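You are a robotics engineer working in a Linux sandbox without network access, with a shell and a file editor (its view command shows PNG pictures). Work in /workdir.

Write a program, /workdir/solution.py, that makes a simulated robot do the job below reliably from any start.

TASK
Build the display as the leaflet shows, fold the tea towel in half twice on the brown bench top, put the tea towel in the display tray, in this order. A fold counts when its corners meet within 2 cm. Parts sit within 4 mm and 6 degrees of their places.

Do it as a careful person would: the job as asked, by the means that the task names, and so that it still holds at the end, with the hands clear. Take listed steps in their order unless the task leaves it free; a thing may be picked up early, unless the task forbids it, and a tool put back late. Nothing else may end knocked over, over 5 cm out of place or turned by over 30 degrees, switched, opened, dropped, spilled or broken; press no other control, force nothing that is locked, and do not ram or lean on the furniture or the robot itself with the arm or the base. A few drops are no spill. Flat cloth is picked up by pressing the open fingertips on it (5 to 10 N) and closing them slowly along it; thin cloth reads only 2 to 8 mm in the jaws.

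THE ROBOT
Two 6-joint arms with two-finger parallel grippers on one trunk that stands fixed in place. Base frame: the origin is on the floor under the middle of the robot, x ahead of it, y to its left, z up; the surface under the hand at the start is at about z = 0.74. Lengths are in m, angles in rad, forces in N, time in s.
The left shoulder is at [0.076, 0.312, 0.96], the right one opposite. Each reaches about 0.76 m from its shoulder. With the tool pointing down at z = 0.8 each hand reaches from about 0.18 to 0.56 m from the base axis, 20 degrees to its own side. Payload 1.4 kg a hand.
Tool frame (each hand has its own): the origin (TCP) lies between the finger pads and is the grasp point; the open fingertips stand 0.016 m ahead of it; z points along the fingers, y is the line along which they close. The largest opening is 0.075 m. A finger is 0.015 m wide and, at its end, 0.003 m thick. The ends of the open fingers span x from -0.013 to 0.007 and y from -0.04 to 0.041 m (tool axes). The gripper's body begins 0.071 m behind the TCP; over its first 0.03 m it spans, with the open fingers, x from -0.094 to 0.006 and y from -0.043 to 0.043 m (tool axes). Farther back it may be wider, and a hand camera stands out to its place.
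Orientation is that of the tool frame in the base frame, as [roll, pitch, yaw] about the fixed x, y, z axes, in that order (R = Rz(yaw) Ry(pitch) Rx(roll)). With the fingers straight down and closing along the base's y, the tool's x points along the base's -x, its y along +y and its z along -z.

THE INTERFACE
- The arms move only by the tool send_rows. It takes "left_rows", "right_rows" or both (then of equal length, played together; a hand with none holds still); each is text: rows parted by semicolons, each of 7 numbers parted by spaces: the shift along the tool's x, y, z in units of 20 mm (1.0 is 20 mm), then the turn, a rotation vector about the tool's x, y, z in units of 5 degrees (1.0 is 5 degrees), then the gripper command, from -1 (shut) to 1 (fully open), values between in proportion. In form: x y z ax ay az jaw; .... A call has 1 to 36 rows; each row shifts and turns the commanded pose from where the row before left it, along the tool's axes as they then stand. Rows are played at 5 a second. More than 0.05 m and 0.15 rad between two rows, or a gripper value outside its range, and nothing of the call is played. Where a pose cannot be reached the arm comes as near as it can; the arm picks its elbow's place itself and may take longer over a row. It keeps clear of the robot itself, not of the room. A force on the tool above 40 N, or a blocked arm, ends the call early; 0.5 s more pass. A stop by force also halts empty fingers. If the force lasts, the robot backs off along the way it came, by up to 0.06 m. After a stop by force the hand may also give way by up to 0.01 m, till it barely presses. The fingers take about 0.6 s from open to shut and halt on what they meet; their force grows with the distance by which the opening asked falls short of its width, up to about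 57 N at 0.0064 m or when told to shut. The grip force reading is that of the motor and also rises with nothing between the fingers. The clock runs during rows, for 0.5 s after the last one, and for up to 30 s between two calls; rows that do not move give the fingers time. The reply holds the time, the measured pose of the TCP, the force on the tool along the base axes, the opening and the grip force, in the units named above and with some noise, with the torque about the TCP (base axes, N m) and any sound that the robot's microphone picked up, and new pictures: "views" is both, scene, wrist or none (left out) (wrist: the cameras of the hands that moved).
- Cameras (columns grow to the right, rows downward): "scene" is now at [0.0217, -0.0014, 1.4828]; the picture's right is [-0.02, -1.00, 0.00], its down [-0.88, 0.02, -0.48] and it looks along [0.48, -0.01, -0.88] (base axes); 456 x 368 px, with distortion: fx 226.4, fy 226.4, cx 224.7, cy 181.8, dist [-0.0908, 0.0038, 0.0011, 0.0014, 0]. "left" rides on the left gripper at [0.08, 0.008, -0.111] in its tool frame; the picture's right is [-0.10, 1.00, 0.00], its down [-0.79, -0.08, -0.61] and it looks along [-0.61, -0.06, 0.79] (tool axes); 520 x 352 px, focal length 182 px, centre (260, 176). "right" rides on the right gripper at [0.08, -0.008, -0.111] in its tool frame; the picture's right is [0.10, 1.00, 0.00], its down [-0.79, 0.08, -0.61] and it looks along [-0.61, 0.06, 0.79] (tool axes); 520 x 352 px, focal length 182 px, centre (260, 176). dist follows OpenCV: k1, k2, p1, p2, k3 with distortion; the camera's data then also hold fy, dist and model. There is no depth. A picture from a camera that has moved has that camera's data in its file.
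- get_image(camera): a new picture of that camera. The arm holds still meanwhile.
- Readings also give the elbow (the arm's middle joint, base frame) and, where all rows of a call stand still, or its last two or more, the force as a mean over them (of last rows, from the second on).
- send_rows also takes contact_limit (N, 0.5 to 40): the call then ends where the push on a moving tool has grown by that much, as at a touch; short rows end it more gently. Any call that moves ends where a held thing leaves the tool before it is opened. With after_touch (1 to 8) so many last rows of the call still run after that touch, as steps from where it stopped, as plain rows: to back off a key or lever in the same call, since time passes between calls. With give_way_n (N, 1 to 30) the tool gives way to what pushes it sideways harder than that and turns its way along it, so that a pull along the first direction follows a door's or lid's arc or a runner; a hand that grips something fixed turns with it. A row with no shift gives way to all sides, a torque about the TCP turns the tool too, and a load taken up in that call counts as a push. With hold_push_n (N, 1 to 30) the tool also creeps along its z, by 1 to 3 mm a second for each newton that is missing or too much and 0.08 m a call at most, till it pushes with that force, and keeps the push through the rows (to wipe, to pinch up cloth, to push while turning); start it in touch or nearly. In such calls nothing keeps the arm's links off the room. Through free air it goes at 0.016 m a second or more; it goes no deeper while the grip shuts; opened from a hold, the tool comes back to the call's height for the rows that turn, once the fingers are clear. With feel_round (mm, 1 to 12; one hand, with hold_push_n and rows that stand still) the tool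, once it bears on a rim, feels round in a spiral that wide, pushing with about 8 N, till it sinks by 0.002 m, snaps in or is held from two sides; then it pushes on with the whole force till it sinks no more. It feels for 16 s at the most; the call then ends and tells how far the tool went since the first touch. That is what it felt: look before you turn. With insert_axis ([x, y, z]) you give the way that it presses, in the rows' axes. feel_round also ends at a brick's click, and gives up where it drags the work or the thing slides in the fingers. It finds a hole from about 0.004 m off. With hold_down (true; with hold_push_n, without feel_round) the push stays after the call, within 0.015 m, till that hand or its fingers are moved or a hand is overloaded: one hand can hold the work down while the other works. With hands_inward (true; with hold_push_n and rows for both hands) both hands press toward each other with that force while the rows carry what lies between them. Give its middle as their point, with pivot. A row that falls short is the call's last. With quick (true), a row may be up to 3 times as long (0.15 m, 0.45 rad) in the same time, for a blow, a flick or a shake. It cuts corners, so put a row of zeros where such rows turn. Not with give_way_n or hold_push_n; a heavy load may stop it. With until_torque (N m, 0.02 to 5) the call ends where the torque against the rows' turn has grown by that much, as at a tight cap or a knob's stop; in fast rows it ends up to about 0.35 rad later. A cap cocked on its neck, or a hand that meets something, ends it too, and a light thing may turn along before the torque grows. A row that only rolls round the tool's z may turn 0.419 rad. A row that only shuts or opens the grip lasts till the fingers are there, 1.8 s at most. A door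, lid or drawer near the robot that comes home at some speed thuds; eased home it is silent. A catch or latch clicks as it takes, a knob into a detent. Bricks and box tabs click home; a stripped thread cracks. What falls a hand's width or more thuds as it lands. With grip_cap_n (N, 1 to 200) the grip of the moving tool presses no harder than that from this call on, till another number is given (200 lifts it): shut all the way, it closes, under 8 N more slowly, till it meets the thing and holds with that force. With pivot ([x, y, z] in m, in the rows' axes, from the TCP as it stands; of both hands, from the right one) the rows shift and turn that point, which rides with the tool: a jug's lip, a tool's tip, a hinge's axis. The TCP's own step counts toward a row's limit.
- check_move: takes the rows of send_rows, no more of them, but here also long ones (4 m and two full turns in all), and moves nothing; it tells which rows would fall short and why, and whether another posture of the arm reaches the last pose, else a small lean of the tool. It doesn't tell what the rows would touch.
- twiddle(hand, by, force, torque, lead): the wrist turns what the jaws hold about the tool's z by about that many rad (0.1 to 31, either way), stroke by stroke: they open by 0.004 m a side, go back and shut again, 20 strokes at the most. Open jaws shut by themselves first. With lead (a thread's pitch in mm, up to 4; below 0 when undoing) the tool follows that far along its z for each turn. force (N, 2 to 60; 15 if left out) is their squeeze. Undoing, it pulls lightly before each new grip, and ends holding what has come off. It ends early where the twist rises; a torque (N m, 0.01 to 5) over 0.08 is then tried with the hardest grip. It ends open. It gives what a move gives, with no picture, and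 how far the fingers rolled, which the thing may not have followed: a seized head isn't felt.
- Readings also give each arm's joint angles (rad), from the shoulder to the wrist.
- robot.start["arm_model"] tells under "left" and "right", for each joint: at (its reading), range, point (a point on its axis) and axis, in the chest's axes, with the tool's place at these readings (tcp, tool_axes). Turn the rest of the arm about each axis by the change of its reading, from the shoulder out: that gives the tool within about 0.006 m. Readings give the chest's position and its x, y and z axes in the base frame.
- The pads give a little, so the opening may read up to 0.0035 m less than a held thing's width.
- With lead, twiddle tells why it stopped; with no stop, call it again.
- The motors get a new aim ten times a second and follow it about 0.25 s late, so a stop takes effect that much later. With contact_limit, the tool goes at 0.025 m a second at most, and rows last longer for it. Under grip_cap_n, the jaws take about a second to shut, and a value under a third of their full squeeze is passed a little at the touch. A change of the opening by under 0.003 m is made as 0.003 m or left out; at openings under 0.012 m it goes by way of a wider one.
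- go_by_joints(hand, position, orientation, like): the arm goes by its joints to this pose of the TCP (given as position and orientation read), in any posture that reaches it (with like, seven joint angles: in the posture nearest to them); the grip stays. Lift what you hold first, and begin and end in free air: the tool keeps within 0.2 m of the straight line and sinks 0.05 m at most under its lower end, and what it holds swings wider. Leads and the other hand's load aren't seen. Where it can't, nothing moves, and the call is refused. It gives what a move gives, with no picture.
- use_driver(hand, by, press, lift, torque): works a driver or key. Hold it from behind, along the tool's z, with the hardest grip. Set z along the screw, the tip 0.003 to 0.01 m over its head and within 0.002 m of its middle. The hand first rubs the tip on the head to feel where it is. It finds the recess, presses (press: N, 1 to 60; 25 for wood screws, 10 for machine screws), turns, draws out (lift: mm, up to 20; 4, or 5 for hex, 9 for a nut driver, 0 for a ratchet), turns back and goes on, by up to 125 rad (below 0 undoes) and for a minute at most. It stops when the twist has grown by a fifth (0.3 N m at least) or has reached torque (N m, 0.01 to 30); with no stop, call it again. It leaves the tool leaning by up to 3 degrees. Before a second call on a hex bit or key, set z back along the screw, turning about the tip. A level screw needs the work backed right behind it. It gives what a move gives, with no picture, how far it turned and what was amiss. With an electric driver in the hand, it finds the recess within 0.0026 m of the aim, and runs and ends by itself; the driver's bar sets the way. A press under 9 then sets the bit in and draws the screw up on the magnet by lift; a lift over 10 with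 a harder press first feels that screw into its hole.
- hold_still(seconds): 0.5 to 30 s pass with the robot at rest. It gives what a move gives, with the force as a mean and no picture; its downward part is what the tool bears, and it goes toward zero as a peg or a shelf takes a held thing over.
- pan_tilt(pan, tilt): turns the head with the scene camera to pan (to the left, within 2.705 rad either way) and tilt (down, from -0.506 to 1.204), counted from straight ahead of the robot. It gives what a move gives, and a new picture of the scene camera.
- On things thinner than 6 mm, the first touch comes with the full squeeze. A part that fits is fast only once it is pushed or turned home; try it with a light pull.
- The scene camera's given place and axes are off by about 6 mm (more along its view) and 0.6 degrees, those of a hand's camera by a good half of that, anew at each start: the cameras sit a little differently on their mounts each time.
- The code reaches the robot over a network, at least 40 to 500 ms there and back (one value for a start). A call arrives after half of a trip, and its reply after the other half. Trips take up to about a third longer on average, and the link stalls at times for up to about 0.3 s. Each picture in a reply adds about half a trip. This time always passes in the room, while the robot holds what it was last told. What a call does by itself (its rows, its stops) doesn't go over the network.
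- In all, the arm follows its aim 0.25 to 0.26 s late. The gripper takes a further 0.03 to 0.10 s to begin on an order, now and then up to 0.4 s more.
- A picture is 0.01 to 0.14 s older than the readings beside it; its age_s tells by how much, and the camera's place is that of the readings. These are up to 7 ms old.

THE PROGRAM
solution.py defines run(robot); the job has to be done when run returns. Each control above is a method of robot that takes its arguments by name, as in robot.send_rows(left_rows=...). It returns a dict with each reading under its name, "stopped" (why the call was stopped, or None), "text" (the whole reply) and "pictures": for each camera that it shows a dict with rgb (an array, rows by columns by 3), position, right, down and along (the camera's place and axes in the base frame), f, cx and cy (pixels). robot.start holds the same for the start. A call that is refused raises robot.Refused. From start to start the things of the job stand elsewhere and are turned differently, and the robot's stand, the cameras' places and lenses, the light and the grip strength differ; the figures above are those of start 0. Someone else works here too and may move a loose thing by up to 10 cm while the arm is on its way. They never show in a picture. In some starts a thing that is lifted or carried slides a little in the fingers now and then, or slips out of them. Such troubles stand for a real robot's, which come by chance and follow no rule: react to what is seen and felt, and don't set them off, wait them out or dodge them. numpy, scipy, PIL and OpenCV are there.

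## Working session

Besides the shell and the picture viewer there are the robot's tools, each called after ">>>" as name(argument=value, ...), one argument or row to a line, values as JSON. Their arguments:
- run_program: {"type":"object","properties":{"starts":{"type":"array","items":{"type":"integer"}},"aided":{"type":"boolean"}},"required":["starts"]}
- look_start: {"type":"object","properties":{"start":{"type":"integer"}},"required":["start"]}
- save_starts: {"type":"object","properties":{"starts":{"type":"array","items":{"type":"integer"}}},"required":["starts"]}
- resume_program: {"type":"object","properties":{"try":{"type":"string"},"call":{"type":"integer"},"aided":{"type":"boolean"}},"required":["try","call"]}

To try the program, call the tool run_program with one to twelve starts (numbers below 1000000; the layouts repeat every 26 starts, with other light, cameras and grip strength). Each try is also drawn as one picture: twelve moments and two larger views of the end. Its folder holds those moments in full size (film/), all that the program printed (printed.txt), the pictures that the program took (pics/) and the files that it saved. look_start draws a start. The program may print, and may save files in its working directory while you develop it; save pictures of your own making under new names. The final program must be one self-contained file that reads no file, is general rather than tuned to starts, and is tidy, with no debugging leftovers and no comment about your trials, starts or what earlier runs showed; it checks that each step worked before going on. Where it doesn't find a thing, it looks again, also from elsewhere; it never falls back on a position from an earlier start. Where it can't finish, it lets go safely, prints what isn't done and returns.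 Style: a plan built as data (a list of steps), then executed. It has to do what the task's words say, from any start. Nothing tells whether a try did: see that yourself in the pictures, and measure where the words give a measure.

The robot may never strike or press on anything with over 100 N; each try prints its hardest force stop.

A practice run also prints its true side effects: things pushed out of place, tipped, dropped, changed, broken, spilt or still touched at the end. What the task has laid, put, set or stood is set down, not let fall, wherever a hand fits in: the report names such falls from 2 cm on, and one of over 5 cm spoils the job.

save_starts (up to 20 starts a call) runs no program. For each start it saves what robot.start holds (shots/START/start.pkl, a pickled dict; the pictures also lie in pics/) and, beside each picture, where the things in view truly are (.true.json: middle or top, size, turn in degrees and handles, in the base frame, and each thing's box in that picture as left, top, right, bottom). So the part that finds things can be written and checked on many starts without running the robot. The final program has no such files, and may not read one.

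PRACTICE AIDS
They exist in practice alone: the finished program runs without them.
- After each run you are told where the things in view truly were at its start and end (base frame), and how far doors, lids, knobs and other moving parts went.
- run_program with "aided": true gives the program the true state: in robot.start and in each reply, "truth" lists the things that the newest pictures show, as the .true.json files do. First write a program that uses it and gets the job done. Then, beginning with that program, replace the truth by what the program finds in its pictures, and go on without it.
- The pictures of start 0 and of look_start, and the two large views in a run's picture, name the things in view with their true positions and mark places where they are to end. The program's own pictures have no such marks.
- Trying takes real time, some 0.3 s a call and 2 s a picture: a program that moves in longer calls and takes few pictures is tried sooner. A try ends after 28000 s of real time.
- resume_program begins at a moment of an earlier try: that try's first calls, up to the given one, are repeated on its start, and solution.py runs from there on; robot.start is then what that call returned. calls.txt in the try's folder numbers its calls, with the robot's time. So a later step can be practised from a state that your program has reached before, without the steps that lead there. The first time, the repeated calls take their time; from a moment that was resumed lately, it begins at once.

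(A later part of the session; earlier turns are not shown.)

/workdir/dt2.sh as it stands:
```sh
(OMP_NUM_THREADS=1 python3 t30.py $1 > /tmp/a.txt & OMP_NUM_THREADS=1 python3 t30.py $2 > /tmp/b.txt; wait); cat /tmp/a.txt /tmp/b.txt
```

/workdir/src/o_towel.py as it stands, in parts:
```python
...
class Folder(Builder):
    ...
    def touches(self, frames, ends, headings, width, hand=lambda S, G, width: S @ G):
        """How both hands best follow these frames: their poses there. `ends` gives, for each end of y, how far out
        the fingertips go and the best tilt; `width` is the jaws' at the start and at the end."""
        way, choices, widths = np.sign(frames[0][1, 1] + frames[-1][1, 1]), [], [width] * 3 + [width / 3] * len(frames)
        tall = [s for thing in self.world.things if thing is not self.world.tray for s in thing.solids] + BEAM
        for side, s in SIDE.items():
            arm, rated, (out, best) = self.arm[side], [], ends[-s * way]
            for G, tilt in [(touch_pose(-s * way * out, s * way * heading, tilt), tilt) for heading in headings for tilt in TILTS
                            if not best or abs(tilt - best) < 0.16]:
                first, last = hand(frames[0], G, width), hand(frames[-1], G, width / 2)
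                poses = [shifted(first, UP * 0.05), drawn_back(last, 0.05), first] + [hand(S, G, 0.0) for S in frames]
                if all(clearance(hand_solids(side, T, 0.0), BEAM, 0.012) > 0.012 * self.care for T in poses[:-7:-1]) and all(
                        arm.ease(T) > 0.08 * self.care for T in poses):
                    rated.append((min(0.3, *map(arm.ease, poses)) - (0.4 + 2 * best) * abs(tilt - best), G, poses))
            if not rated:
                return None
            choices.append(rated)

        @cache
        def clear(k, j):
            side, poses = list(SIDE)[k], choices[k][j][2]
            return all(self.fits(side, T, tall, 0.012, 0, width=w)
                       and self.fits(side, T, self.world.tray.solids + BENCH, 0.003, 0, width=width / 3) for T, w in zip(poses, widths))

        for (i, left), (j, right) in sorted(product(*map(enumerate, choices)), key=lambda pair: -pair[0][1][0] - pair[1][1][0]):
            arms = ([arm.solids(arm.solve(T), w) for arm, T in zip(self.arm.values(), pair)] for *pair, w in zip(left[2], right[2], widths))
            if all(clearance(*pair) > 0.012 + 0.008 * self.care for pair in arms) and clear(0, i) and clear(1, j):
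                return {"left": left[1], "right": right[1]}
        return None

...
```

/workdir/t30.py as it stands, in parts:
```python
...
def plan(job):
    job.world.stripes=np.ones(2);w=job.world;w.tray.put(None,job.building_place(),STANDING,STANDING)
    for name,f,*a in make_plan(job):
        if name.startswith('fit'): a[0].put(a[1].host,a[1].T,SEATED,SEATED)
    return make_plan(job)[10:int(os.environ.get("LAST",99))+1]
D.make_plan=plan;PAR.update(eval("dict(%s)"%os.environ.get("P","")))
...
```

```bash
cd /workdir; sed -i 's/return make_plan(job)\[10:int(os.environ.get("LAST",99))+1\]/return make_plan(job)[11:int(os.environ.get("LAST",21))+1]/' t30.py; time P="round=1,head=0.026" sh dt2.sh "0 3 6 9 12" "1 5 14 22 19" | sed -E 's/(^[0-9]+).*L0.. s[0-9]+!? \| (.*L0.. s)/\1 \2/'
```

```text
0 l17 r0[0.4 0. ] 0 oh3/-1 j0! | [0.39 0.  ] -0 l17 r17 L0.8 s125! | l17 r17[0.43 0.  ] 0 oh-6/-7 j1! | l9 r17[0.43 0.  ] -90 oh-5/-11 j0! | l26 r33[0.58 0.  ] -90 oh-11/-26 j11! | d(0.4) d(0.4) | [0.3 0. ] -0 l17 r26 L-0.2 s0! 31s
3 l17 r0[0.38 0.  ] 0 oh0/-3 j0! | [0.33 0.  ] -0 l0 r26 L0.6 s125! | l17 r9[0.4 0. ] 0 oh-8/-10 j0! | l9 r9[0.4 0. ] -90 oh-8/-14 j0! | l0 r17[0.5 0. ] -90 oh-14/-23 j11! | d(0.4) d(0.4) | [0.23 0.  ] -0 l9 r0 L-0.5 s0! 32s
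6 l9 r0[0.38 0.  ] 0 oh0/-3 j0! | [0.39 0.  ] -0 l17 r17 L0.8 s95! | l17 r17[0.43 0.  ] 0 oh-11/-12 j1! | l9 r17[0.43 0.  ] -90 oh-10/-16 j0! | l17 r11[0.53 0.  ] -90 oh-16/-26 j11! | d(0.4) d(0.4) | [0.26 0.  ] -0 l0 r0 L-0.2 s0! 41s
9 l17 r0[0.4 0. ] 0 oh-7/-11 j0! | [0.42 0.  ] -0 l26 r26 L0.8 s125! | l17 r17[0.43 0.  ] 0 oh-17/-17 j3! | l9 r17[0.43 0.  ] -90 oh-15/-21 j0! | l26 r26[0.56 0.  ] -90 oh-21/-34 j12! | d(0.4) d(0.4) | [0.29 0.  ] -0 l17 r9 L-0.2 s0! 34s
12 l17 r0[0.4 0. ] 0 oh-2/-6 j0! | [0.39 0.  ] -0 l17 r17 L0.8 s125! | l17 r17[0.43 0.  ] 0 oh-11/-12 j1! | l9 r17[0.43 0.  ] -90 oh-10/-16 j0! | l17 r26[0.56 0.  ] -90 oh-16/-29 j12! | d(0.4) d(0.4) | [0.29 0.  ] -0 l9 r17 L-0.2 s0! 27s
1 l26 r0[0.44 0.  ] 0 oh5/1 j0! | [0.41 0.  ] -0 l26 r26 L0.8 s125! | l17 r17[0.43 0.  ] 0 oh-2/-2 j2! | l9 r17[0.43 0.  ] -90 oh-0/-6 j0! | l26 r33[0.59 0.  ] -90 oh-6/-22 j12! | d(0.4) d(0.4) | [0.32 0.  ] -0 l26 r17 L-0.2 s0! 35s
5 l17 r0[0.4 0. ] 0 oh3/-1 j0! | [0.39 0.  ] -0 l26 r17 L0.8 s125! | l17 r9[0.43 0.  ] 0 oh-6/-7 j1! | l9 r9[0.43 0.  ] -90 oh-5/-11 j0! | l26 r26[0.58 0.  ] -90 oh-11/-26 j11! | d(0.4) d(0.4) | [0.3 0. ] 0 l17 r9 L-0.2 s0! 35s
14 l17 r0[0.4 0. ] 0 oh3/-1 j0! | [0.39 0.  ] -0 l17 r17 L0.8 s125! | l17 r17[0.43 0.  ] 0 oh-6/-7 j1! | l9 r17[0.43 0.  ] -90 oh-5/-11 j0! | l26 r26[0.58 0.  ] -90 oh-11/-26 j11! | d(0.4) d(0.4) | [0.3 0. ] 0 l26 r17 L-0.2 s0! 39s
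22 l0 r0[0.38 0.  ] 0 oh0/-3 j0! | [0.33 0.  ] -0 l9 r26 L0.6 s125! | l9 r0[0.4 0. ] 0 oh-8/-10 j0! | l0 r9[0.4 0. ] -90 oh-8/-14 j0! | l9 r11[0.52 0.  ] -90 oh-14/-25 j11! | d(0.4) d(0.4) | [0.24 0.  ] -0 l9 r0 L-0.3 s0! 36s
19 l17 r0[0.4 0. ] 0 oh3/-1 j0! | [0.39 0.  ] -0 l17 r17 L0.8 s125! | l17 r17[0.43 0.  ] 0 oh-6/-7 j1! | l9 r17[0.43 0.  ] -90 oh-5/-11 j0! | l26 r33[0.58 0.  ] -90 oh-11/-26 j11! | d(0.4) d(0.4) | [0.3 0. ] -0 l17 r26 L-0.2 s0! 44s
real	3m9.783s
user	5m51.647s
sys	0m0.338s
```

```bash
cd /workdir; sed -i 's/BEAM, 0.012) > 0.012 \* self.care/BEAM, 0.012) >= 0.012 * self.care/' src/o_towel.py; time P="round=1,head=0.026" sh dt2.sh "3 9" "1 22" | sed -E 's/(^[0-9]+).*L0.. s[0-9]+!? \| (.*L0.. s)/\1 \2/'; python3 mk.py "exp='full',verbose=0,par=[dict(round=1,head=0.026,skew=-0.022),dict(round=1,head=0.026)]"
```

```text
3 l17 r0[0.38 0.  ] 0 oh0/-3 j0 | [0.33 0.  ] -0 l9 r26 L0.6 s95 | l17 r9[0.4 0. ] 0 oh-8/-10 j0 | l9 r9[0.4 0. ] -90 oh-8/-14 j0 | l0 r9[0.49 0.  ] -90 oh-14/-22 j12 | d d | [0.21 0.  ] -0 l0 r9 L-0.7 s0 9s
9 l26 r0[0.43 0.  ] 0 oh-10/-13 j1 | [0.42 0.  ] -0 l26 r26 L0.8 s125 | l17 r17[0.43 0.  ] 0 oh-17/-17 j3 | l9 r17[0.43 0.  ] -90 oh-15/-21 j0 | l26 r26[0.56 0.  ] -90 oh-21/-34 j12 | d d | [0.29 0.  ] -0 l17 r26 L-0.3 s0 8s
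1 l26 r0[0.44 0.  ] 0 oh5/1 j0 | [0.41 0.  ] -0 l26 r26 L0.8 s125 | l17 r17[0.43 0.  ] 0 oh-2/-2 j2 | l9 r17[0.43 0.  ] -90 oh-0/-6 j0 | l26 r33[0.59 0.  ] -90 oh-6/-22 j12 | d d | [0.32 0.  ] -0 l26 r17 L-0.2 s0 7s
22 l0 r0[0.38 0.  ] 0 oh0/-3 j0 | [0.33 0.  ] -0 l9 r26 L0.6 s125 | l9 r0[0.4 0. ] 0 oh-8/-10 j0 | l0 r9[0.4 0. ] -90 oh-8/-14 j0 | l0 r9[0.5 0. ] -90 oh-14/-23 j11 | d d | [0.23 0.  ] -0 l0 r9 L-0.5 s0 8s
real	0m17.276s
user	0m32.108s
sys	0m0.164s
```

>>> run_program(
  starts=[260,263,265,268,272,279,287,292,296,300,308,311],
  aided=true,
)

```text
start 260: the program ran to its end; ended at 1850 s after 822 calls; force stops 0; side effects: td sign is still touched; picture: runs/052_start260/film.png
truly, at the start (base frame, m): display tray middle [0.516, -0.34, 0.754], turned -53.0 degrees; sign post middle [0.56, 0.524, 0.799], turned 166.0 degrees; sign post middle [0.549, 0.48, 0.799], turned 166.0 degrees; dark green sign middle [0.363, 0.565, 0.765], turned 139.0 degrees; cream label block middle [0.317, 0.4, 0.763], turned -12.0 degrees; little woven hoop middle [0.534, 0.417, 0.788], turned -104.0 degrees; tea towel middle [0.445, 0.11, 0.741], its own corners [[0.279, -0.123, 0.741], [0.596, -0.127, 0.745], [0.604, 0.335, 0.741], [0.287, 0.338, 0.741]], 100% lying open; brown bench top top [0.63, 0.1, 0.74], turned -90.0 degrees; display tray top [0.506, -0.347, 0.745], turned -53.0 degrees; post block middle [0.546, 0.465, 0.751], turned -104.0 degrees
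truly, at the end (base frame, m): display tray middle [0.363, -0.337, 0.754], turned -2.0 degrees; sign post middle [0.429, -0.19, 0.801], turned 98.0 degrees; sign post middle [0.309, -0.185, 0.801], turned 97.0 degrees; dark green sign middle [0.372, -0.167, 0.899], turned 178.0 degrees; cream label block middle [0.369, -0.188, 0.777], turned -2.0 degrees; tea towel middle [0.445, 0.11, 0.741], its own corners [[0.279, -0.123, 0.741], [0.596, -0.127, 0.745], [0.604, 0.335, 0.741], [0.287, 0.338, 0.741]], 100% lying open; brown bench top top [0.63, 0.1, 0.74], turned -90.0 degrees; display tray top [0.362, -0.349, 0.745], turned -2.0 degrees
(left hand): the held thing left the tool; the commanded pose is now the measured one
   294 False 1,3,-1.4 -1,-4,-0.4 5,-6,0.5 -2,-10,1.4 2,-15,-0.2
   313 False 2,-15,-0.2 -0,4,-1.3 1,-4,-0.5 5,-7,-0.5 -7,-8,2.2 -1,-14,-0.2
   333 False -1,-14,-0.2 -1,8,-2.8 -3,0,-2.5 6,2,-1.1 -5,-2,-0.3 0,-4,-0.2 -0,-3,-1.2
   353 False -0,-3,-1.2 2,8,-3.5 4,-1,-3.3 9,-2,-1.5 1,-4,-0.9 4,-6,-1.0 4,-2,-1.7
   373 False 4,-2,-1.7 2,4,-1.7 1,-2,-1.2 4,-3,-0.9 -3,-6,0.2 1,-9,0.3 1,-9,0.0
   392 False 1,-9,0.0 -1,4,-1.5 -0,-3,-1.0 5,-6,-0.8 -5,-6,1.2 -0,-12,0.1
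   412 False -0,-12,0.1 -2,8,-3.2 -2,0,-2.9 6,1,-0.8 -4,-3,-0.2 -1,-6,-0.5 -1,-3,-1.3
   434 False -1,-3,-1.3 0,9,-2.8 3,-0,-2.8 7,0,-1.5 -5,-2,-0.3 1,-4,-0.1 1,-3,-1.1
   453 False 1,-3,-1.1 -1,4,-1.4 -2,-3,-0.6 -0,-5,-0.6 -4,-6,-0.2 -0,-5,0.4 1,-4,0.2
   471 False 1,-4,0.2 1,4,-1.5 2,-3,-1.1 7,-5,-1.0 -1,-6,0.3 1,-9,0.6 0,-8,-0.2
   491 False 0,-8,-0.2 -1,8,-3.5 -2,1,-3.2 3,1,-2.4 -5,-1,-2.1 -2,-1,-0.4 -1,-1,-1.2
   513 False -1,-1,-1.2 -0,9,-1.9 3,0,-2.7 8,-1,-1.1 -2,-4,-0.4 1,-5,-0.2 1,-5,-0.9
Trouble when trying to fit the sign: the sign does not get to its place
   533 False 1,-5,-0.9 -1,4,-0.9 -1,-5,0.6 6,-7,1.4 -7,-14,2.5 -3,-21,-2.0
   553 False -3,-21,-2.0 1,4,-1.7 1,-3,-1.1 5,-5,-0.9 -4,-5,0.6 1,-8,0.8 1,-8,0.1
   573 False 1,-8,0.1 -2,8,-3.4 -3,1,-2.9 5,2,-1.2 -6,-2,-0.8 -3,-4,0.2 -3,-3,-0.9
   595 False -3,-3,-0.9 -0,8,-2.1 5,-1,-2.5 10,-2,-1.7 0,-2,-0.9 6,-3,-0.6 6,-3,-1.3
   614 False 6,-3,-1.3 -0,5,-2.0 -1,-3,-0.6 4,-5,0.5 -4,-10,1.9 -1,-15,0.6
   632 False -1,-15,0.6 0,6,-1.6 2,-5,0.9 7,-9,0.8 -1,-9,2.2 6,-15,-0.5
   652 False 6,-15,-0.5 -0,9,-2.3 -4,1,-3.0 4,1,-0.8 -8,-3,-0.2 -4,-7,-0.3 -5,-7,-1.2
   674 False -5,-7,-1.2 1,8,-2.9 4,-0,-3.1 9,-2,-1.9 -1,-3,-0.6 3,-5,-0.4 3,-5,-1.3
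   694 False 3,-5,-1.3 -1,3,-1.7 -1,-3,-1.0 2,-5,-0.6 -3,-6,0.2 -0,-7,0.3 1,-5,-0.2
   712 False 1,-5,-0.2 -0,4,-1.4 0,-3,-0.9 5,-5,-0.7 -2,-6,0.7 0,-9,0.4 0,-9,-0.2
   734 False 0,-9,-0.2 -2,8,-2.4 -5,0,-3.1 1,1,-1.6 -7,-2,-1.1 -6,-5,-0.3 -6,-4,-1.1
Trouble when trying to fit the sign: the left arm does not follow its aim
   764 False -6,-4,-1.1 2,7,-2.5 1,-2,-2.7 8,-3,-0.4 -1,-5,0.5 0,-12,-0.7
   784 False 0,-12,-0.7 -1,4,-1.2 -2,-2,-0.7 3,-4,0.2 -4,-7,0.9 -1,-7,1.6 -0,-6,0.9
   802 False -0,-6,0.9 1,5,-1.8 -0,-4,-0.3 7,-7,0.3 -6,-8,2.9 1,-16,0.4
Trouble when trying to fit the sign: the left arm does not follow its aim
Trouble when trying to fit the sign: the left arm does not follow its aim
calls 822 sim 1849s real 2448s

start 263: the program ran to its end; ended at 1258 s after 593 calls; force stops 0; side effects: none; picture: runs/052_start263/film.png
truly, at the start (base frame, m): display tray middle [0.502, -0.433, 0.754], turned 29.0 degrees; sign post middle [0.595, 0.437, 0.799], turned -177.0 degrees; sign post middle [0.598, 0.393, 0.799], turned -177.0 degrees; dark green sign middle [0.327, 0.401, 0.765], turned -114.0 degrees; cream label block middle [0.436, 0.314, 0.763], turned -56.0 degrees; little woven hoop middle [0.602, 0.328, 0.788], turned -87.0 degrees; tea towel middle [0.375, 0.009, 0.741], its own corners [[0.199, -0.216, 0.741], [0.515, -0.234, 0.745], [0.544, 0.226, 0.741], [0.227, 0.244, 0.741]], 100% lying open; brown bench top top [0.58, 0.0, 0.74], turned -90.0 degrees; display tray top [0.508, -0.443, 0.745], turned 29.0 degrees; post block middle [0.599, 0.378, 0.751], turned -87.0 degrees; display leaflet middle [0.688, 0.004, 0.873], turned -96.0 degrees
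truly, at the end (base frame, m): little woven hoop middle [0.54, -0.515, 0.912], turned 86.0 degrees; tea towel middle [0.336, -0.002, 0.747], its own corners [[0.251, 0.097, 0.741], [0.243, 0.081, 0.751], [0.239, 0.077, 0.743], [0.236, 0.083, 0.741]], 28% lying open; brown bench top top [0.58, 0.0, 0.74], turned -90.0 degrees
4:26 5:46 6:109 7:164 8:217 Trouble when trying to fit the sign: the sign has slipped in the fingers
   287 False -0,5,-2.7 -2,-6,-2.6 8,-7,0.7 -2,-10,0.7 2,-11,-2.0 4,-9,-3.0
9:314  [348 left lead 3]  D p 59,150,47 /0 | p -61,150,47 /0 | s -2,149,107 0/0 | l -0,150,23 0/0 | h -1,148,158 0/0
10:368  T0,-1,0  D p 59,150,47 /0 | p -61,150,47 /0 | s -1,149,107 0/0 | l -0,150,23 0/0 | h -1,149,158 0/0
11:386 12:404 13:418 14:432  a -13 -5 s3,-2/4,-4 s6,-6/7,-6 s9,-9/9,-10 w 2.2 2.2 L0.3 s65  476 F1 W6 4,-2 4,-1 t17 0.53
15:476  [477 left lead 3]16:492  a 4 3 m-1 s6,-2/3,-4 s9,-6/6,-5 s6,-10/9,-8 w 2.0 5.3 L0.3 s125  537 F2 W22 -17,-9 -4,-3 -12,-11 1,-5 t27 0.27 0321
17:537 18:551 19:565 Trouble when trying to push the folded towel back: no way to make room for the tray
Trouble when trying to push the folded towel back: no way to make room for the tray
Trouble when trying to push the folded towel back: no way to make room for the tray
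Trouble when trying to push the folded towel back: no way to make room for the tray
Trouble when trying to push the folded towel back: no way to make room for the tray
calls 593 sim 1257s real 1358s

start 265: the program ran to its end; ended at 976 s after 475 calls; force stops 3, the hardest at 40 N; side effects: none; picture: runs/052_start265/film.png
truly, at the start (base frame, m): display tray middle [0.487, -0.419, 0.754], turned 94.0 degrees; sign post middle [0.598, 0.338, 0.799], turned 147.0 degrees; sign post middle [0.574, 0.3, 0.799], turned 147.0 degrees; dark green sign middle [0.434, 0.357, 0.765], turned -108.0 degrees; cream label block middle [0.314, 0.221, 0.763], turned 167.0 degrees; little woven hoop middle [0.539, 0.246, 0.788], turned -123.0 degrees; tea towel middle [0.445, -0.04, 0.741], its own corners [[0.279, -0.273, 0.741], [0.596, -0.277, 0.745], [0.604, 0.185, 0.741], [0.287, 0.188, 0.741]], 100% lying open; brown bench top top [0.63, -0.05, 0.74], turned -90.0 degrees; display tray top [0.499, -0.418, 0.745], turned 94.0 degrees; post block middle [0.566, 0.287, 0.751], turned -123.0 degrees
truly, at the end (base frame, m): display tray middle [0.375, -0.495, 0.754], turned -7.0 degrees; tea towel middle [0.445, -0.04, 0.741], its own corners [[0.279, -0.273, 0.741], [0.596, -0.277, 0.745], [0.604, 0.185, 0.741], [0.287, 0.188, 0.741]], 100% lying open; display tray top [0.374, -0.507, 0.745], turned -7.0 degrees
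4:26 5:45    101 False -5,-4,-1.8 4,3,-2.4 12,5,-3.7 14,6,-3.8 11,8,-4.8 10,8,-8.5
6:131 7:187 8:241 Trouble when trying to fit the sign: the sign has slipped in the fingers
 [291 right lead 3]9:319  [363 row 3 (right hand): 40 N ] [364 row 3 (right hand): 40 N ]Trouble when trying to fit the hoop: row 1 steps farther than a row can; nothing moved
 [370 row 1 (right hand): 40 N ] [374 left lead 4]Trouble when trying to fit the hoop: the hoop is not to be found
Trouble when trying to fit the hoop: the hoop is not to be found
Trouble when trying to fit the hoop: the hoop is not to be found
Trouble when trying to fit the hoop: the right hand missed the hoop
calls 474 sim 976s real 992s

start 268: the program ran to its end; ended at 1715 s after 716 calls; force stops 0; side effects: none; picture: runs/052_start268/film.png
truly, at the start (base frame, m): display tray middle [0.445, -0.388, 0.754], turned 3.0 degrees; sign post middle [0.481, 0.457, 0.799], turned -144.0 degrees; sign post middle [0.508, 0.42, 0.799], turned -144.0 degrees; dark green sign middle [0.281, 0.523, 0.765], turned 113.0 degrees; cream label block middle [0.288, 0.334, 0.763], turned 30.0 degrees; little woven hoop middle [0.546, 0.368, 0.788], turned -54.0 degrees; tea towel middle [0.422, 0.04, 0.741], its own corners [[0.258, -0.194, 0.741], [0.574, -0.196, 0.745], [0.58, 0.265, 0.741], [0.263, 0.267, 0.741]], 100% lying open; brown bench top top [0.58, 0.05, 0.74], turned -90.0 degrees; display tray top [0.446, -0.4, 0.745], turned 3.0 degrees; post block middle [0.517, 0.408, 0.751], turned -54.0 degrees
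truly, at the end (base frame, m): display tray middle [0.28, -0.023, 0.754], turned 178.0 degrees; tea towel middle [0.341, -0.006, 0.754], its own corners [[0.449, 0.104, 0.741], [0.223, 0.097, 0.768], [0.214, 0.102, 0.746], [0.435, 0.095, 0.741]], 40% lying open; brown bench top top [0.58, 0.05, 0.74], turned -90.0 degrees; post block middle [0.516, 0.408, 0.751], turned -55.0 degrees
4:24 5:42 6:106 7:165    219 False 0,-2,-1.6 -2,5,-4.2 -2,7,-5.2 -1,11,-9.4 -0,13,-16.2
   236 False -0,13,-16.2 2,-4,-5.2 1,6,-4.5 1,11,-5.2 -0,13,-4.0
8:286 9:348   D p 60,149,47 /1 | p -60,150,47 /0 | s -0,148,107 0/1 | l 1,150,23 0/0 | h -0,147,158 3/1
10:423  T0,0,-1  D p 61,150,47 /0 | p -59,150,47 /0 | s 1,150,107 0/0 | l 1,150,23 0/0 | h -0,150,158 -1/0
11:440 12:461 13:475 14:489  a -21 -3 s2,-2/4,-4 s5,-5/7,-7 s7,-7/10,-10 w 2.2 2.2 L0.3 s125  532 F1 W7 5,-1 4,-1 t18 0.53
15:532 16:546  a 4 0 m-1 s4,-4/4,-3 s7,-8/6,-6 s11,-11/10,-9 w 3.1 5.3 L0.8 s125  592 F2 W14 -7,-9 -4,-11 -3,1 0,-1 t38 0.26 0321
17:592 18:606 19:620 20:634 21:679  a -1 -5 w 2.8 6.7 L-0.5 s0  715 S W235 14,8 9,-4 226,6 221,-6 t43 0.4
  in tray [-76.  32.]
calls 716 sim 1715s real 1830s

start 272: the program ran to its end; ended at 1490 s after 690 calls; force stops 0; side effects: none; picture: runs/052_start272/film.png
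truly, at the start (base frame, m): display tray middle [0.426, -0.482, 0.754], turned 85.0 degrees; sign post middle [0.509, 0.353, 0.799], turned 156.0 degrees; sign post middle [0.49, 0.312, 0.799], turned 156.0 degrees; dark green sign middle [0.321, 0.248, 0.765], turned -9.0 degrees; cream label block middle [0.272, 0.389, 0.763], turned 69.0 degrees; little woven hoop middle [0.464, 0.252, 0.788], turned -114.0 degrees; tea towel middle [0.395, -0.04, 0.741], its own corners [[0.229, -0.273, 0.741], [0.546, -0.277, 0.745], [0.554, 0.185, 0.741], [0.237, 0.188, 0.741]], 100% lying open; brown bench top top [0.58, -0.05, 0.74], turned -90.0 degrees; display tray top [0.438, -0.483, 0.745], turned 85.0 degrees; post block middle [0.484, 0.298, 0.751], turned -114.0 degrees
truly, at the end (base frame, m): display tray middle [0.33, -0.022, 0.754], turned -176.0 degrees; tea towel middle [0.398, -0.007, 0.754], its own corners [[0.471, 0.077, 0.741], [0.25, 0.071, 0.75], [0.253, 0.106, 0.746], [0.464, 0.113, 0.741]], 44% lying open; brown bench top top [0.58, -0.05, 0.74], turned -90.0 degrees
4:26 5:47 6:110    153 False -0,-1,-1.0 -1,2,-1.6 1,1,-1.9 1,2,-0.7 1,1,-1.2
   173 False 1,1,-1.2 1,-5,-0.4 1,4,0.9 4,17,-0.3 3,19,2.0
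7:200 8:260 9:320   D p 62,149,47 /0 | p -58,151,47 /0 | s 1,149,107 0/0 | l 2,150,23 0/0 | h 2,149,158 0/0
10:377  T2,0,0  D p 62,149,47 /0 | p -58,151,47 /0 | s 2,149,107 0/0 | l 2,150,23 0/0 | h 2,149,158 -1/0
11:393 12:410 13:424 14:438  a -22 -5 s2,-2/2,-2 s6,-4/4,-5 s9,-6/8,-8 w 2.4 2.4 L0.6 s125  481 F1 W48 -2,22 -48,9 t39 0.52
15:481 16:495  a 8 -15 m-1 s4,-4/3,-4 s6,-6/7,-7 s5,-8/10,-10 w 7.0 2.4 L0.8 s125  540 F2 W40 -6,37 8,35 -5,4 9,3 t49 0.27 0321
17:540 18:554 19:568 20:582 21:626  a 2 -4 w 0.0 2.7 L-0.2 s0Trouble when trying to lay the towel in the tray: the fingers have not caught the towel
 a 4 -4 w 2.4 2.7 L-0.2 s0  689 S W221 6,-36 -3,-35 220,6 211,7 t49 0.44
  in tray [-72.  23.]
calls 690 sim 1490s real 1798s

start 279: the program ran to its end; ended at 1330 s after 613 calls; force stops 0; side effects: none; picture: runs/052_start279/film.png
truly, at the start (base frame, m): display tray middle [0.517, -0.351, 0.754], turned 17.0 degrees; sign post middle [0.555, 0.574, 0.799], turned -170.0 degrees; sign post middle [0.563, 0.53, 0.799], turned -170.0 degrees; dark green sign middle [0.475, 0.463, 0.765], turned -85.0 degrees; cream label block middle [0.295, 0.384, 0.763], turned 15.0 degrees; little woven hoop middle [0.574, 0.466, 0.788], turned -80.0 degrees; tea towel middle [0.495, 0.118, 0.741], its own corners [[0.347, -0.127, 0.741], [0.663, -0.107, 0.745], [0.637, 0.354, 0.741], [0.321, 0.334, 0.741]], 100% lying open; brown bench top top [0.63, 0.1, 0.74], turned -90.0 degrees; display tray top [0.52, -0.362, 0.745], turned 17.0 degrees; post block middle [0.565, 0.515, 0.751], turned -80.0 degrees
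truly, at the end (base frame, m): display tray middle [0.329, -0.027, 0.754], turned -177.0 degrees; tea towel middle [0.387, -0.013, 0.754], its own corners [[0.5, 0.108, 0.741], [0.247, 0.077, 0.762], [0.245, 0.082, 0.756], [0.481, 0.104, 0.741]], 42% lying open; brown bench top top [0.63, 0.1, 0.74], turned -90.0 degrees
4:26 5:48 6:107 7:166 8:225 9:288   D p 61,150,47 /0 | p -59,150,47 /0 | s 1,151,107 0/0 | l -0,150,23 0/0 | h 1,151,158 1/0
10:349  T1,0,1  D p 61,150,47 /0 | p -59,151,47 /0 | s 1,150,107 0/0 | l -0,150,23 0/0 | h 1,150,158 1/0
11:365 12:382 13:396 14:411  a -19 -4 s2,-3/2,-2 s5,-4/5,-5 s7,-7/8,-8 w 2.4 2.4 L0.6 s125  454 F1 W8 7,4 -5,4 t17 0.52
15:454 16:468  a 3 3 m-0 s2,-4/2,-3 s5,-7/7,-7 s4,-10/9,-10 w 2.1 2.8 L0.8 s125  512 F2 W26 -19,-7 -2,10 -16,-18 1,0 t32 0.27 0321
17:512 18:527 19:541 20:555 21:577  a 2 -6 w 2.8 2.4 L-0.3 s0  612 S W256 19,4 2,-5 253,31 236,21 t43 0.42
  in tray [-81.  37.]
calls 613 sim 1330s real 1420s

start 287: the program ran to its end; ended at 1031 s after 508 calls; force stops 0; side effects: td label on the floor; picture: runs/052_start287/film.png
truly, at the start (base frame, m): display tray middle [0.551, -0.407, 0.754], turned 26.0 degrees; sign post middle [0.496, 0.45, 0.799], turned -173.0 degrees; sign post middle [0.502, 0.405, 0.799], turned -173.0 degrees; dark green sign middle [0.62, 0.601, 0.765], turned -9.0 degrees; cream label block middle [0.385, 0.36, 0.763], turned -76.0 degrees; little woven hoop middle [0.51, 0.341, 0.788], turned -83.0 degrees; tea towel middle [0.541, 0.031, 0.741], its own corners [[0.374, -0.201, 0.741], [0.691, -0.206, 0.745], [0.701, 0.255, 0.741], [0.384, 0.26, 0.741]], 100% lying open; brown bench top top [0.68, 0.05, 0.74], turned -90.0 degrees; display tray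 top [0.556, -0.418, 0.745], turned 26.0 degrees; post block middle [0.504, 0.39, 0.751], turned -83.0 degrees
truly, at the end (base frame, m): display tray middle [0.48, -0.454, 0.754], turned -90.0 degrees; sign post middle [0.631, -0.514, 0.801], turned -11.0 degrees; sign post middle [0.631, -0.394, 0.801], turned -123.0 degrees; dark green sign middle [0.631, -0.454, 0.861], turned -90.0 degrees; cream label block middle [0.206, -0.222, 0.006], turned -45.0 degrees; little woven hoop middle [0.631, -0.454, 0.912], turned 90.0 degrees; tea towel middle [0.539, 0.017, 0.744], its own corners [[0.27, -0.079, 0.741], [0.537, -0.25, 0.745], [0.774, 0.146, 0.741], [0.575, 0.246, 0.741]], 87% lying open; brown bench top top [0.68, 0.05, 0.74], turned -90.0 degrees; display tray top [0.468, -0.454, 0.745], turned -90.0 degrees; display leaflet middle [0.908, 0.046, 0.873], turned -92.0 degrees
4:26 5:46 6:131 7:211 8:267 9:337    385 False -1,-3,-1.6 1,12,-3.3 1,16,-3.8 2,16,-2.7
  D p 60,150,47 /0 | p -59,150,47 /0 | s 0,151,107 0/0 | l 9,181,9 2/0 | h 0,151,158 2/0
10:412  T1,0,0  D p 60,149,47 /0 | p -59,150,47 /0 | s 0,150,107 0/0 | l 9,181,9 2/0 | h 0,150,158 -1/0
11:429 12:447 13:460 Trouble when trying to smooth the towel: the towel is not where it was
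Trouble when trying to smooth the towel: the towel is not where it was
Trouble when trying to smooth the towel: the towel is not where it was
Trouble when trying to smooth the towel: the towel is not where it was
Trouble when trying to smooth the towel: the towel is not where it was
calls 508 sim 1031s real 1163s

start 292: the program ran to its end; ended at 1629 s after 707 calls; force stops 0; side effects: none; picture: runs/052_start292/film.png
truly, at the start (base frame, m): display tray middle [0.566, -0.542, 0.754], turned 91.0 degrees; sign post middle [0.453, 0.36, 0.799], turned -161.0 degrees; sign post middle [0.467, 0.318, 0.799], turned -161.0 degrees; dark green sign middle [0.306, 0.239, 0.765], turned -30.0 degrees; cream label block middle [0.62, 0.25, 0.763], turned 62.0 degrees; little woven hoop middle [0.488, 0.256, 0.788], turned -71.0 degrees; tea towel middle [0.412, -0.098, 0.741], its own corners [[0.236, -0.323, 0.741], [0.552, -0.341, 0.745], [0.582, 0.119, 0.741], [0.265, 0.137, 0.741]], 100% lying open; brown bench top top [0.58, -0.1, 0.74], turned -90.0 degrees; display tray top [0.578, -0.542, 0.745], turned 91.0 degrees; post block middle [0.472, 0.303, 0.751], turned -71.0 degrees
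truly, at the end (base frame, m): display tray middle [0.263, 0.007, 0.754], turned 175.0 degrees; tea towel middle [0.289, 0.0, 0.754], its own corners [[0.337, 0.076, 0.747], [0.221, 0.107, 0.755], [0.274, 0.127, 0.746], [0.34, 0.086, 0.747]], 25% lying open; brown bench top top [0.58, -0.1, 0.74], turned -90.0 degrees
4:26 5:45    107 False -4,-2,-2.7 1,1,-4.7 1,-0,-4.3 4,1,-1.3 2,3,-1.5 3,3,-1.1 2,3,-1.6
6:138    181 False -0,-4,1.7 -0,-2,0.9 -1,-2,0.9 -1,-2,1.3 -1,-3,1.2
7:208 8:269 9:337   D p 59,148,47 /3 | p -61,148,47 /3 | s -1,145,107 0/3 | l -1,150,23 0/0 | h -0,143,158 0/3
10:416  T1,0,0  D p 59,151,47 /0 | p -61,150,47 /0 | s -1,151,107 0/0 | l -1,150,23 0/0 | h 0,150,158 0/0
11:433 12:455 13:469 14:483  a -13 -10 s4,-2/2,-2 s7,-6/7,-6 s10,-8/10,-9 w 3.3 4.8 L0.3 s95  527 F1 W6 4,-2 -2,-3 t18 0.53
15:527 16:541  a 4 2 m-2 s4,-3/3,-2 s7,-6/6,-6 s9,-9/8,-8 w 4.5 5.4 L0.6 s125  587 F2 W39 -20,33 -12,15 -3,17 5,-1 t54 0.26 0321
17:587 18:601 19:615 20:629 21:671  a 1 -1 w 1.5 4.2 L-0.3 s0  706 S W121 -3,-9 -53,-20 116,-31 66,-41 t40 0.25
  in tray [3. 8.]
calls 707 sim 1628s real 1929s

start 296: the program ran to its end; ended at 1817 s after 875 calls; force stops 0; side effects: none; picture: runs/052_start296/film.png
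truly, at the start (base frame, m): display tray middle [0.45, -0.376, 0.754], turned -89.0 degrees; sign post middle [0.483, 0.508, 0.799], turned -142.0 degrees; sign post middle [0.511, 0.472, 0.799], turned -142.0 degrees; dark green sign middle [0.341, 0.399, 0.765], turned -24.0 degrees; cream label block middle [0.305, 0.569, 0.763], turned -94.0 degrees; little woven hoop middle [0.551, 0.421, 0.788], turned -52.0 degrees; tea towel middle [0.414, 0.072, 0.741], its own corners [[0.237, -0.152, 0.741], [0.553, -0.172, 0.745], [0.584, 0.288, 0.741], [0.268, 0.308, 0.741]], 100% lying open; brown bench top top [0.58, 0.05, 0.74], turned -90.0 degrees; display tray top [0.438, -0.376, 0.745], turned -89.0 degrees; post block middle [0.52, 0.46, 0.751], turned -52.0 degrees
truly, at the end (base frame, m): display tray middle [0.326, -0.009, 0.754], turned 178.0 degrees; tea towel middle [0.351, -0.014, 0.756], its own corners [[0.439, 0.072, 0.746], [0.248, 0.088, 0.764], [0.403, 0.037, 0.746], [0.421, 0.025, 0.746]], 27% lying open; post block middle [0.519, 0.46, 0.751], turned -51.0 degrees
4:26 Trouble when trying to set the tray up for building: the tray does not get to its place
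Trouble when trying to set the tray up for building: the tray does not get to its place
Trouble when trying to set the tray up for building: the tray does not get to its place
5:265 6:335 7:390 8:452 9:521   D p 61,149,47 /0 | p -59,149,47 /0 | s 1,150,107 0/0 | l 1,150,23 0/0 | h 1,151,158 0/0
10:581  T0,-1,0  D p 61,149,47 /0 | p -59,149,47 /0 | s 1,150,107 0/0 | l 1,150,23 0/0 | h 1,150,158 0/0
11:599 12:618 13:632 14:646  a -13 -3 s3,-3/2,-2 s6,-5/6,-5 s8,-8/8,-8 w 2.3 6.5 L0.3 s125  690 F1 W6 -1,-1 -4,-1 t18 0.54
15:690 16:704  a 5 -0 m0 s2,-3/4,-4 s5,-6/6,-6 s8,-8/9,-8 w 6.8 2.1 L0.8 s125  751 F2 W31 -18,22 6,27 -22,0 2,5 t36 0.27 0231
17:751 18:765 19:779 20:793 21:839  a -5 1 w 2.1 2.9 L-0.2 s0  874 S W192 18,46 -155,51 191,-16 17,-11 t49 0.27
  in tray [1. 9.]
calls 875 sim 1816s real 1995s

start 300: the program ran to its end; ended at 242 s after 131 calls; force stops 0; side effects: none; picture: runs/052_start300/film.png
truly, at the start (base frame, m): display tray middle [0.549, -0.425, 0.754], turned 86.0 degrees; sign post middle [0.517, 0.368, 0.799], turned 180.0 degrees; sign post middle [0.517, 0.323, 0.799], turned 180.0 degrees; dark green sign middle [0.338, 0.4, 0.765], turned 83.0 degrees; cream label block middle [0.651, 0.366, 0.763], turned -142.0 degrees; little woven hoop middle [0.517, 0.258, 0.788], turned -90.0 degrees; tea towel middle [0.445, -0.04, 0.741], its own corners [[0.279, -0.273, 0.741], [0.596, -0.277, 0.745], [0.604, 0.185, 0.741], [0.287, 0.188, 0.741]], 100% lying open; brown bench top top [0.63, -0.05, 0.74], turned -90.0 degrees; post block middle [0.517, 0.308, 0.751], turned -90.0 degrees
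truly, at the end (base frame, m): display tray middle [0.37, -0.481, 0.754], turned -1.0 degrees; sign post middle [0.517, 0.368, 0.799], turned 180.0 degrees; sign post middle [0.517, 0.323, 0.799], turned 180.0 degrees; cream label block middle [0.666, 0.347, 0.746], turned -143.0 degrees; little woven hoop middle [0.517, 0.258, 0.788], turned -90.0 degrees; tea towel middle [0.445, -0.04, 0.741], its own corners [[0.279, -0.273, 0.741], [0.596, -0.277, 0.745], [0.604, 0.185, 0.741], [0.287, 0.188, 0.741]], 100% lying open; brown bench top top [0.63, -0.05, 0.74], turned -90.0 degrees; post block middle [0.517, 0.308, 0.751], turned -90.0 degrees
4:26 5:44 Trouble when trying to fit the label: the left hand missed the label
Trouble when trying to fit the label: the left hand missed the label
Trouble when trying to fit the label: the left hand missed the label
Trouble when trying to fit the label: the left hand missed the label
Trouble when trying to fit the label: the left hand missed the label
calls 131 sim 242s real 262s

start 308: the program ran to its end; ended at 1347 s after 661 calls; force stops 0; side effects: none; picture: runs/052_start308/film.png
truly, at the start (base frame, m): display tray middle [0.492, -0.461, 0.754], turned 81.0 degrees; sign post middle [0.462, 0.382, 0.799], turned -147.0 degrees; sign post middle [0.486, 0.344, 0.799], turned -147.0 degrees; dark green sign middle [0.384, 0.296, 0.765], turned 98.0 degrees; cream label block middle [0.302, 0.365, 0.763], turned 27.0 degrees; little woven hoop middle [0.521, 0.289, 0.788], turned -57.0 degrees; tea towel middle [0.395, -0.04, 0.741], its own corners [[0.229, -0.273, 0.741], [0.546, -0.277, 0.745], [0.554, 0.185, 0.741], [0.237, 0.188, 0.741]], 100% lying open; brown bench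 top top [0.58, -0.05, 0.74], turned -90.0 degrees; display tray top [0.504, -0.463, 0.745], turned 81.0 degrees; post block middle [0.494, 0.331, 0.751], turned -57.0 degrees
truly, at the end (base frame, m): display tray middle [0.249, -0.01, 0.754], turned -175.0 degrees; tea towel middle [0.271, -0.013, 0.755], its own corners [[0.327, 0.08, 0.746], [0.186, 0.078, 0.751], [0.178, 0.11, 0.754], [0.328, 0.085, 0.747]], 29% lying open; brown bench top top [0.58, -0.05, 0.74], turned -90.0 degrees; post block middle [0.491, 0.331, 0.751], turned -58.0 degrees
4:26 5:49 6:110 7:167    218 False -1,-2,2.7 -3,3,1.9 -2,4,1.8 -2,5,3.4 -2,5,3.3
8:247 9:314   D p 60,150,47 /0 | p -60,150,47 /0 | s -0,150,107 0/0 | l 1,150,23 -1/0 | h -0,150,158 -1/0
10:371  T0,0,0  D p 60,150,47 /0 | p -60,150,47 /0 | s -0,151,107 0/0 | l 1,150,23 -1/0 | h -0,151,158 0/0
11:388 12:410 13:424 14:438  a -15 -8 s3,-2/2,-2 s6,-5/6,-5 s8,-8/8,-8 w 2.3 2.0 L0.3 s95  482 F1 W23 2,12 -20,9 t35 0.52
15:482 16:496  a 6 0 m0 s3,-4/3,-3 s6,-7/6,-6 s8,-8/8,-8 w 5.2 2.6 L0.6 s95  541 F2 W36 -3,35 6,32 -8,3 1,0 t43 0.26 0321
17:541 18:555 19:569 20:583 21:624  a 1 -3 w 2.0 9.0 L-0.5 s0  660 S W152 -1,-5 8,-32 141,2 150,-24 t51 0.29
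  in tray [-2.  2.]
calls 661 sim 1347s real 1436s

start 311: the program ran to its end; ended at 1481 s after 719 calls; force stops 0; side effects: none; picture: runs/052_start311/film.png
truly, at the start (base frame, m): display tray middle [0.484, -0.41, 0.754], turned -53.0 degrees; sign post middle [0.585, 0.515, 0.799], turned -173.0 degrees; sign post middle [0.591, 0.471, 0.799], turned -173.0 degrees; dark green sign middle [0.343, 0.491, 0.765], turned -102.0 degrees; cream label block middle [0.478, 0.444, 0.763], turned 141.0 degrees; little woven hoop middle [0.598, 0.406, 0.788], turned -83.0 degrees; tea towel middle [0.497, 0.075, 0.741], its own corners [[0.341, -0.165, 0.741], [0.658, -0.155, 0.745], [0.647, 0.306, 0.741], [0.33, 0.297, 0.741]], 100% lying open; brown bench top top [0.68, 0.05, 0.74], turned -90.0 degrees; display tray top [0.475, -0.417, 0.745], turned -53.0 degrees; post block middle [0.592, 0.456, 0.751], turned -83.0 degrees
truly, at the end (base frame, m): display tray middle [0.357, -0.017, 0.754], turned 178.0 degrees; tea towel middle [0.422, -0.009, 0.754], its own corners [[0.514, 0.086, 0.741], [0.287, 0.078, 0.757], [0.287, 0.088, 0.758], [0.512, 0.112, 0.741]], 42% lying open; brown bench top top [0.68, 0.05, 0.74], turned -90.0 degrees; post block middle [0.594, 0.456, 0.751], turned -83.0 degrees
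4:26 5:47    99 False -3,-3,-2.7 4,2,-4.6 11,3,-3.7 14,4,-4.3 13,6,-4.6 12,7,-9.8
6:146 7:204 8:263 9:331  [362 right lead 4] [363 right lead 4]Trouble when trying to fit the hoop: the right hand missed the hoop
  D p 59,150,47 /0 | p -62,149,47 /0 | s -2,150,107 0/0 | l -2,149,23 0/0 | h -2,150,158 2/0
10:413  T1,7,1 T1,0,1  D p 59,149,47 /0 | p -62,149,47 /0 | s -2,149,107 1/0 | l -2,149,23 0/0 | h -2,150,158 1/0
11:445 12:465 13:479 14:493  a -15 -6 s4,-2/3,-3 s6,-5/6,-6 s8,-7/9,-8 w 2.2 4.0 L0.6 s125  536 F1 W6 1,1 -4,2 t18 0.53
15:536 16:550  a 3 4 m-1 s3,-3/3,-2 s3,-5/6,-6 s5,-7/9,-9 w 5.8 2.2 L0.8 s125  596 F2 W27 -9,24 9,25 -16,1 2,2 t42 0.28 0321
17:596 18:610 19:624 20:638 21:682  a -2 -6 w 5.8 3.2 L-0.2 s0  718 S W228 2,-26 0,-9 227,7 225,24 t50 0.42
  in tray [-92.  34.]
calls 719 sim 1481s real 1644s
```

```bash
cd /workdir; for r in 049 050 051; do for d in runs/${r}_*/; do echo ${d:5:3} ${d: -4:3} $(grep -hE " (F1|F2) W" $d/printed.txt | sed -E 's/.* a / a /; s/ s[0-9-]+,[^ ]*//g; s/ [0-9]+ F/ F/; s/ 0\.[0-9]+//' | tr '\n' '|'); done; done; diff <(sed -n '/^TIPS/,/^ATTEMPTS/p' runs/051_start260/solution.py) <(sed -n '/^TIPS/,/^ATTEMPTS/p' runs/052_start260/solution.py) | grep -c .
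```

```text
049 156 a -15 -7 w 2.4 4.6 L0.6 s125 F1 W7 3,0 -5,1 t18| a 2 5 m1 w 2.1 6.6 L0.6 s125 F2 W20 -15,-3 -3,6 -12,-12 0,-3 t28 0321|
049 158 a -14 -1 w 2.4 3.1 L0.3 s125 F1 W6 3,3 -3,2 t18| a -0 5 m-3 m0 w 2.0 3.1 L0.6 s125 F2 W19 -17,-2 -1,9 -14,-10 2,1 t40 0321|
049 161 a -14 -2 w 4.4 5.6 L0.6 s95 F1 W23 -1,4 -22,-6 t22| a 0 3 m2 w 2.2 2.2 L0.6 s125 F2 W30 -19,4 7,28 -23,-17 3,7 t34 0321|
049 166 a -15 -8 w 2.5 2.2 L0.3 s125 F1 W7 7,-2 -3,0 t16| a 8 6 m0 w 2.0 2.8 L0.6 s125 F2 W22 -21,-9 -4,0 -15,-11 2,-2 t29 0321|
049 168 a -10 -3 w 2.2 2.2 L0.6 s95 F1 W5 3,2 0,2 t18| a 10 5 m0 w 2.2 2.2 L0.6 s125 F2 W20 -19,0 0,9 -17,-6 2,3 t37 0321|
049 175 a -18 -6 w 2.2 5.4 L0.6 s125 F1 W10 3,2 -8,1 t18| a 4 3 m-0 w 2.1 2.2 L0.6 s125 F2 W18 -16,1 0,8 -13,-5 3,2 t39 0321|
049 183 a 2 7 w 2.2 2.2 L0.6 s125 F1 W7 3,-1 -1,3 t16| a 2 6 m1 w 5.1 5.9 L0.6 s125 F2 W17 -11,-3 -2,-2 -11,-8 -2,-7 t27 0321|
049 186 a -12 -8 w 2.3 2.4 L0.6 s125 F1 W7 2,3 -5,3 t18| a 6 1 m-1 w 8.3 3.3 L0.6 s125 F2 W37 -11,9 19,31 -9,-6 21,15 t42 0231|
049 189 a -14 -6 w 2.2 2.2 L0.3 s125 F1 W8 5,-4 -5,-4 t16| a 7 6 m-0 w 2.2 3.1 L0.6 s125 F2 W17 -12,-7 -4,-2 -9,-9 -1,-4 t23 0321|
049 196 a -12 -0 w 2.3 2.9 L0.6 s125 F1 W8 7,3 -5,3 t16| a 3 4 m0 w 2.1 3.4 L0.6 s125 F2 W25 -21,-7 1,9 -19,-13 3,3 t31 0321|
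049 202 a -11 -8 w 2.2 4.0 L0.6 s95 F1 W7 6,0 -5,-2 t17| a 11 -0 m2 w 2.2 5.4 L0.6 s125 F2 W23 -23,-3 -3,9 -16,-10 4,2 t31 0321|
049 207 a 12 -22 w 2.3 2.3 L0.6 s125 F1 W128 -103,-75 3,-75 t19|
050 156 a -15 -5 w 2.4 2.1 L0.6 s125 F1 W6 6,0 4,2 t14| a 3 6 m2 w 2.1 8.4 L0.8 s125 F2 W17 -5,-7 -4,-5 3,-11 4,-9 t32 0321|
050 158 a -19 -8 w 2.4 2.7 L0.3 s125 F1 W8 6,4 -4,4 t17| a 2 4 m-3 m1 w 2.0 6.5 L0.8 s125 F2 W13 -6,-6 -3,-1 -4,-9 -1,-4 t36 0321|
050 161 a -19 -7 w 2.2 2.2 L0.6 s95 F1 W6 4,1 2,2 t17| a 1 4 m-0 w 2.2 6.7 L0.8 s125 F2 W29 -8,-7 -4,-6 4,-22 8,-21 t38 0321|
050 166 a -14 -9 w 2.5 5.3 L0.3 s125 F1 W6 3,-2 -2,-2 t17| a 10 5 m0 w 2.2 3.1 L0.8 s95 F2 W10 -5,-2 -4,0 -1,0 0,2 t35 0321|
050 168
050 175 a -17 -7 w 2.2 2.1 L0.6 s125 F1 W11 8,4 -8,6 t17| a 4 3 m1 w 2.1 6.6 L0.8 s125 F2 W19 -16,-3 -3,7 -12,-10 1,0 t34 0321|
050 183 a -14 -7 w 2.7 2.9 L0.6 s125 F1 W5 3,0 -3,1 t17| a 6 4 m3 m-1 w 5.1 2.7 L0.6 s125 F2 W14 -11,-7 -1,6 -6,-8 4,5 t41 0321|
050 186 a -15 -8 w 2.4 5.0 L0.6 s125 F1 W39 0,-5 39,0 t24| a 11 -6 m0 w 1.6 8.5 L0.6 s125 F2 W17 -7,-6 0,4 -3,-13 4,-3 t41 0321|
050 189 a -15 -8 w 2.2 4.2 L0.3 s125 F1 W21 -18,-8 -5,-8 t20| a 9 2 m-2 w 3.1 2.2 L0.6 s125 F2 W25 -8,18 -11,13 7,0 4,-4 t43 0321|
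050 196 a -17 -6 w 2.3 2.3 L0.6 s95 F1 W9 9,3 -5,3 t17| a 4 6 m0 w 2.1 3.2 L0.6 s125 F2 W20 -8,-4 -7,-3 -2,-15 -1,-13 t31 0321|
050 202 a -16 -13 w 6.4 2.8 L0.6 s95 F1 W7 7,2 -2,2 t16| a 6 4 m0 w 2.2 4.2 L0.6 s95 F2 W15 -7,-9 -4,1 -7,-11 -4,-1 t28 0321|
050 207 a -12 -6 w 2.3 2.0 L0.6 s125 F1 W8 5,3 -5,2 t18| a 3 4 m1 w 2.0 3.3 L0.6 s125 F2 W22 -8,3 -8,9 1,-16 1,-9 t32 0321|
051 260 a -21 -6 w 2.2 2.1 L0.6 s125 F1 W6 3,0 -3,1 t17| a 5 0 m0 w 5.6 2.7 L0.8 s125 F2 W17 -15,-8 -2,3 -9,-8 4,3 t44 0321|
051 263 a -12 -5 w 2.2 2.8 L0.3 s65 F1 W5 2,0 2,0 t17|
051 265 a -21 -5 w 2.5 6.8 L0.6 s95 F1 W8 3,-3 -5,-3 t16| a 4 -0 m2 w 2.2 2.5 L0.8 s125 F2 W32 -6,-1 -24,0 25,-2 7,-1 t30 0321|
051 268 a -22 -3 w 2.8 2.2 L0.3 s125 F1 W6 2,-1 -1,0 t18| a 3 5 m1 w 2.0 5.9 L0.8 s95 F2 W11 -7,-1 -8,-2 0,-1 -1,-2 t29 0321|
051 272 a -24 -7 w 2.4 2.4 L0.6 s95 F1 W7 7,1 4,3 t15| a 3 2 m0 w 2.0 7.8 L0.8 s125 F2 W10 -8,-3 -1,-3 -4,-3 3,-3 t23 0321|
051 279 a -19 -7 w 2.4 2.8 L0.6 s125 F1 W6 4,1 -4,1 t17| a 1 3 m-1 w 2.1 2.4 L0.8 s125 F2 W15 -12,-3 -1,7 -7,-9 4,1 t31 0321|
051 287 a -17 -3 w 2.4 2.7 L0.6 s125 F1 W7 6,3 -1,4 t17| a 1 7 m1 w 1.9 3.0 L0.8 s125 F2 W19 -11,-1 -1,9 -7,-15 3,-4 t49 0321|
051 292
051 296 a -19 -4 w 2.3 2.3 L0.3 s125 F1 W12 1,1 -5,-4 t19| a 3 3 m0 w 2.3 2.3 L0.8 s125 F2 W22 -12,0 -5,12 1,-12 8,0 t41 0321|
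051 300
051 308 a -22 1 w 2.3 7.5 L0.3 s65 F1 W6 3,-1 -2,-1 t18|
051 311 a -19 -6 w 2.4 2.2 L0.6 s125 F1 W8 5,3 -5,4 t17| a 2 3 m1 w 2.0 2.4 L0.8 s125 F2 W18 -15,3 -1,12 -9,-9 5,0 t36 0321|
92
```

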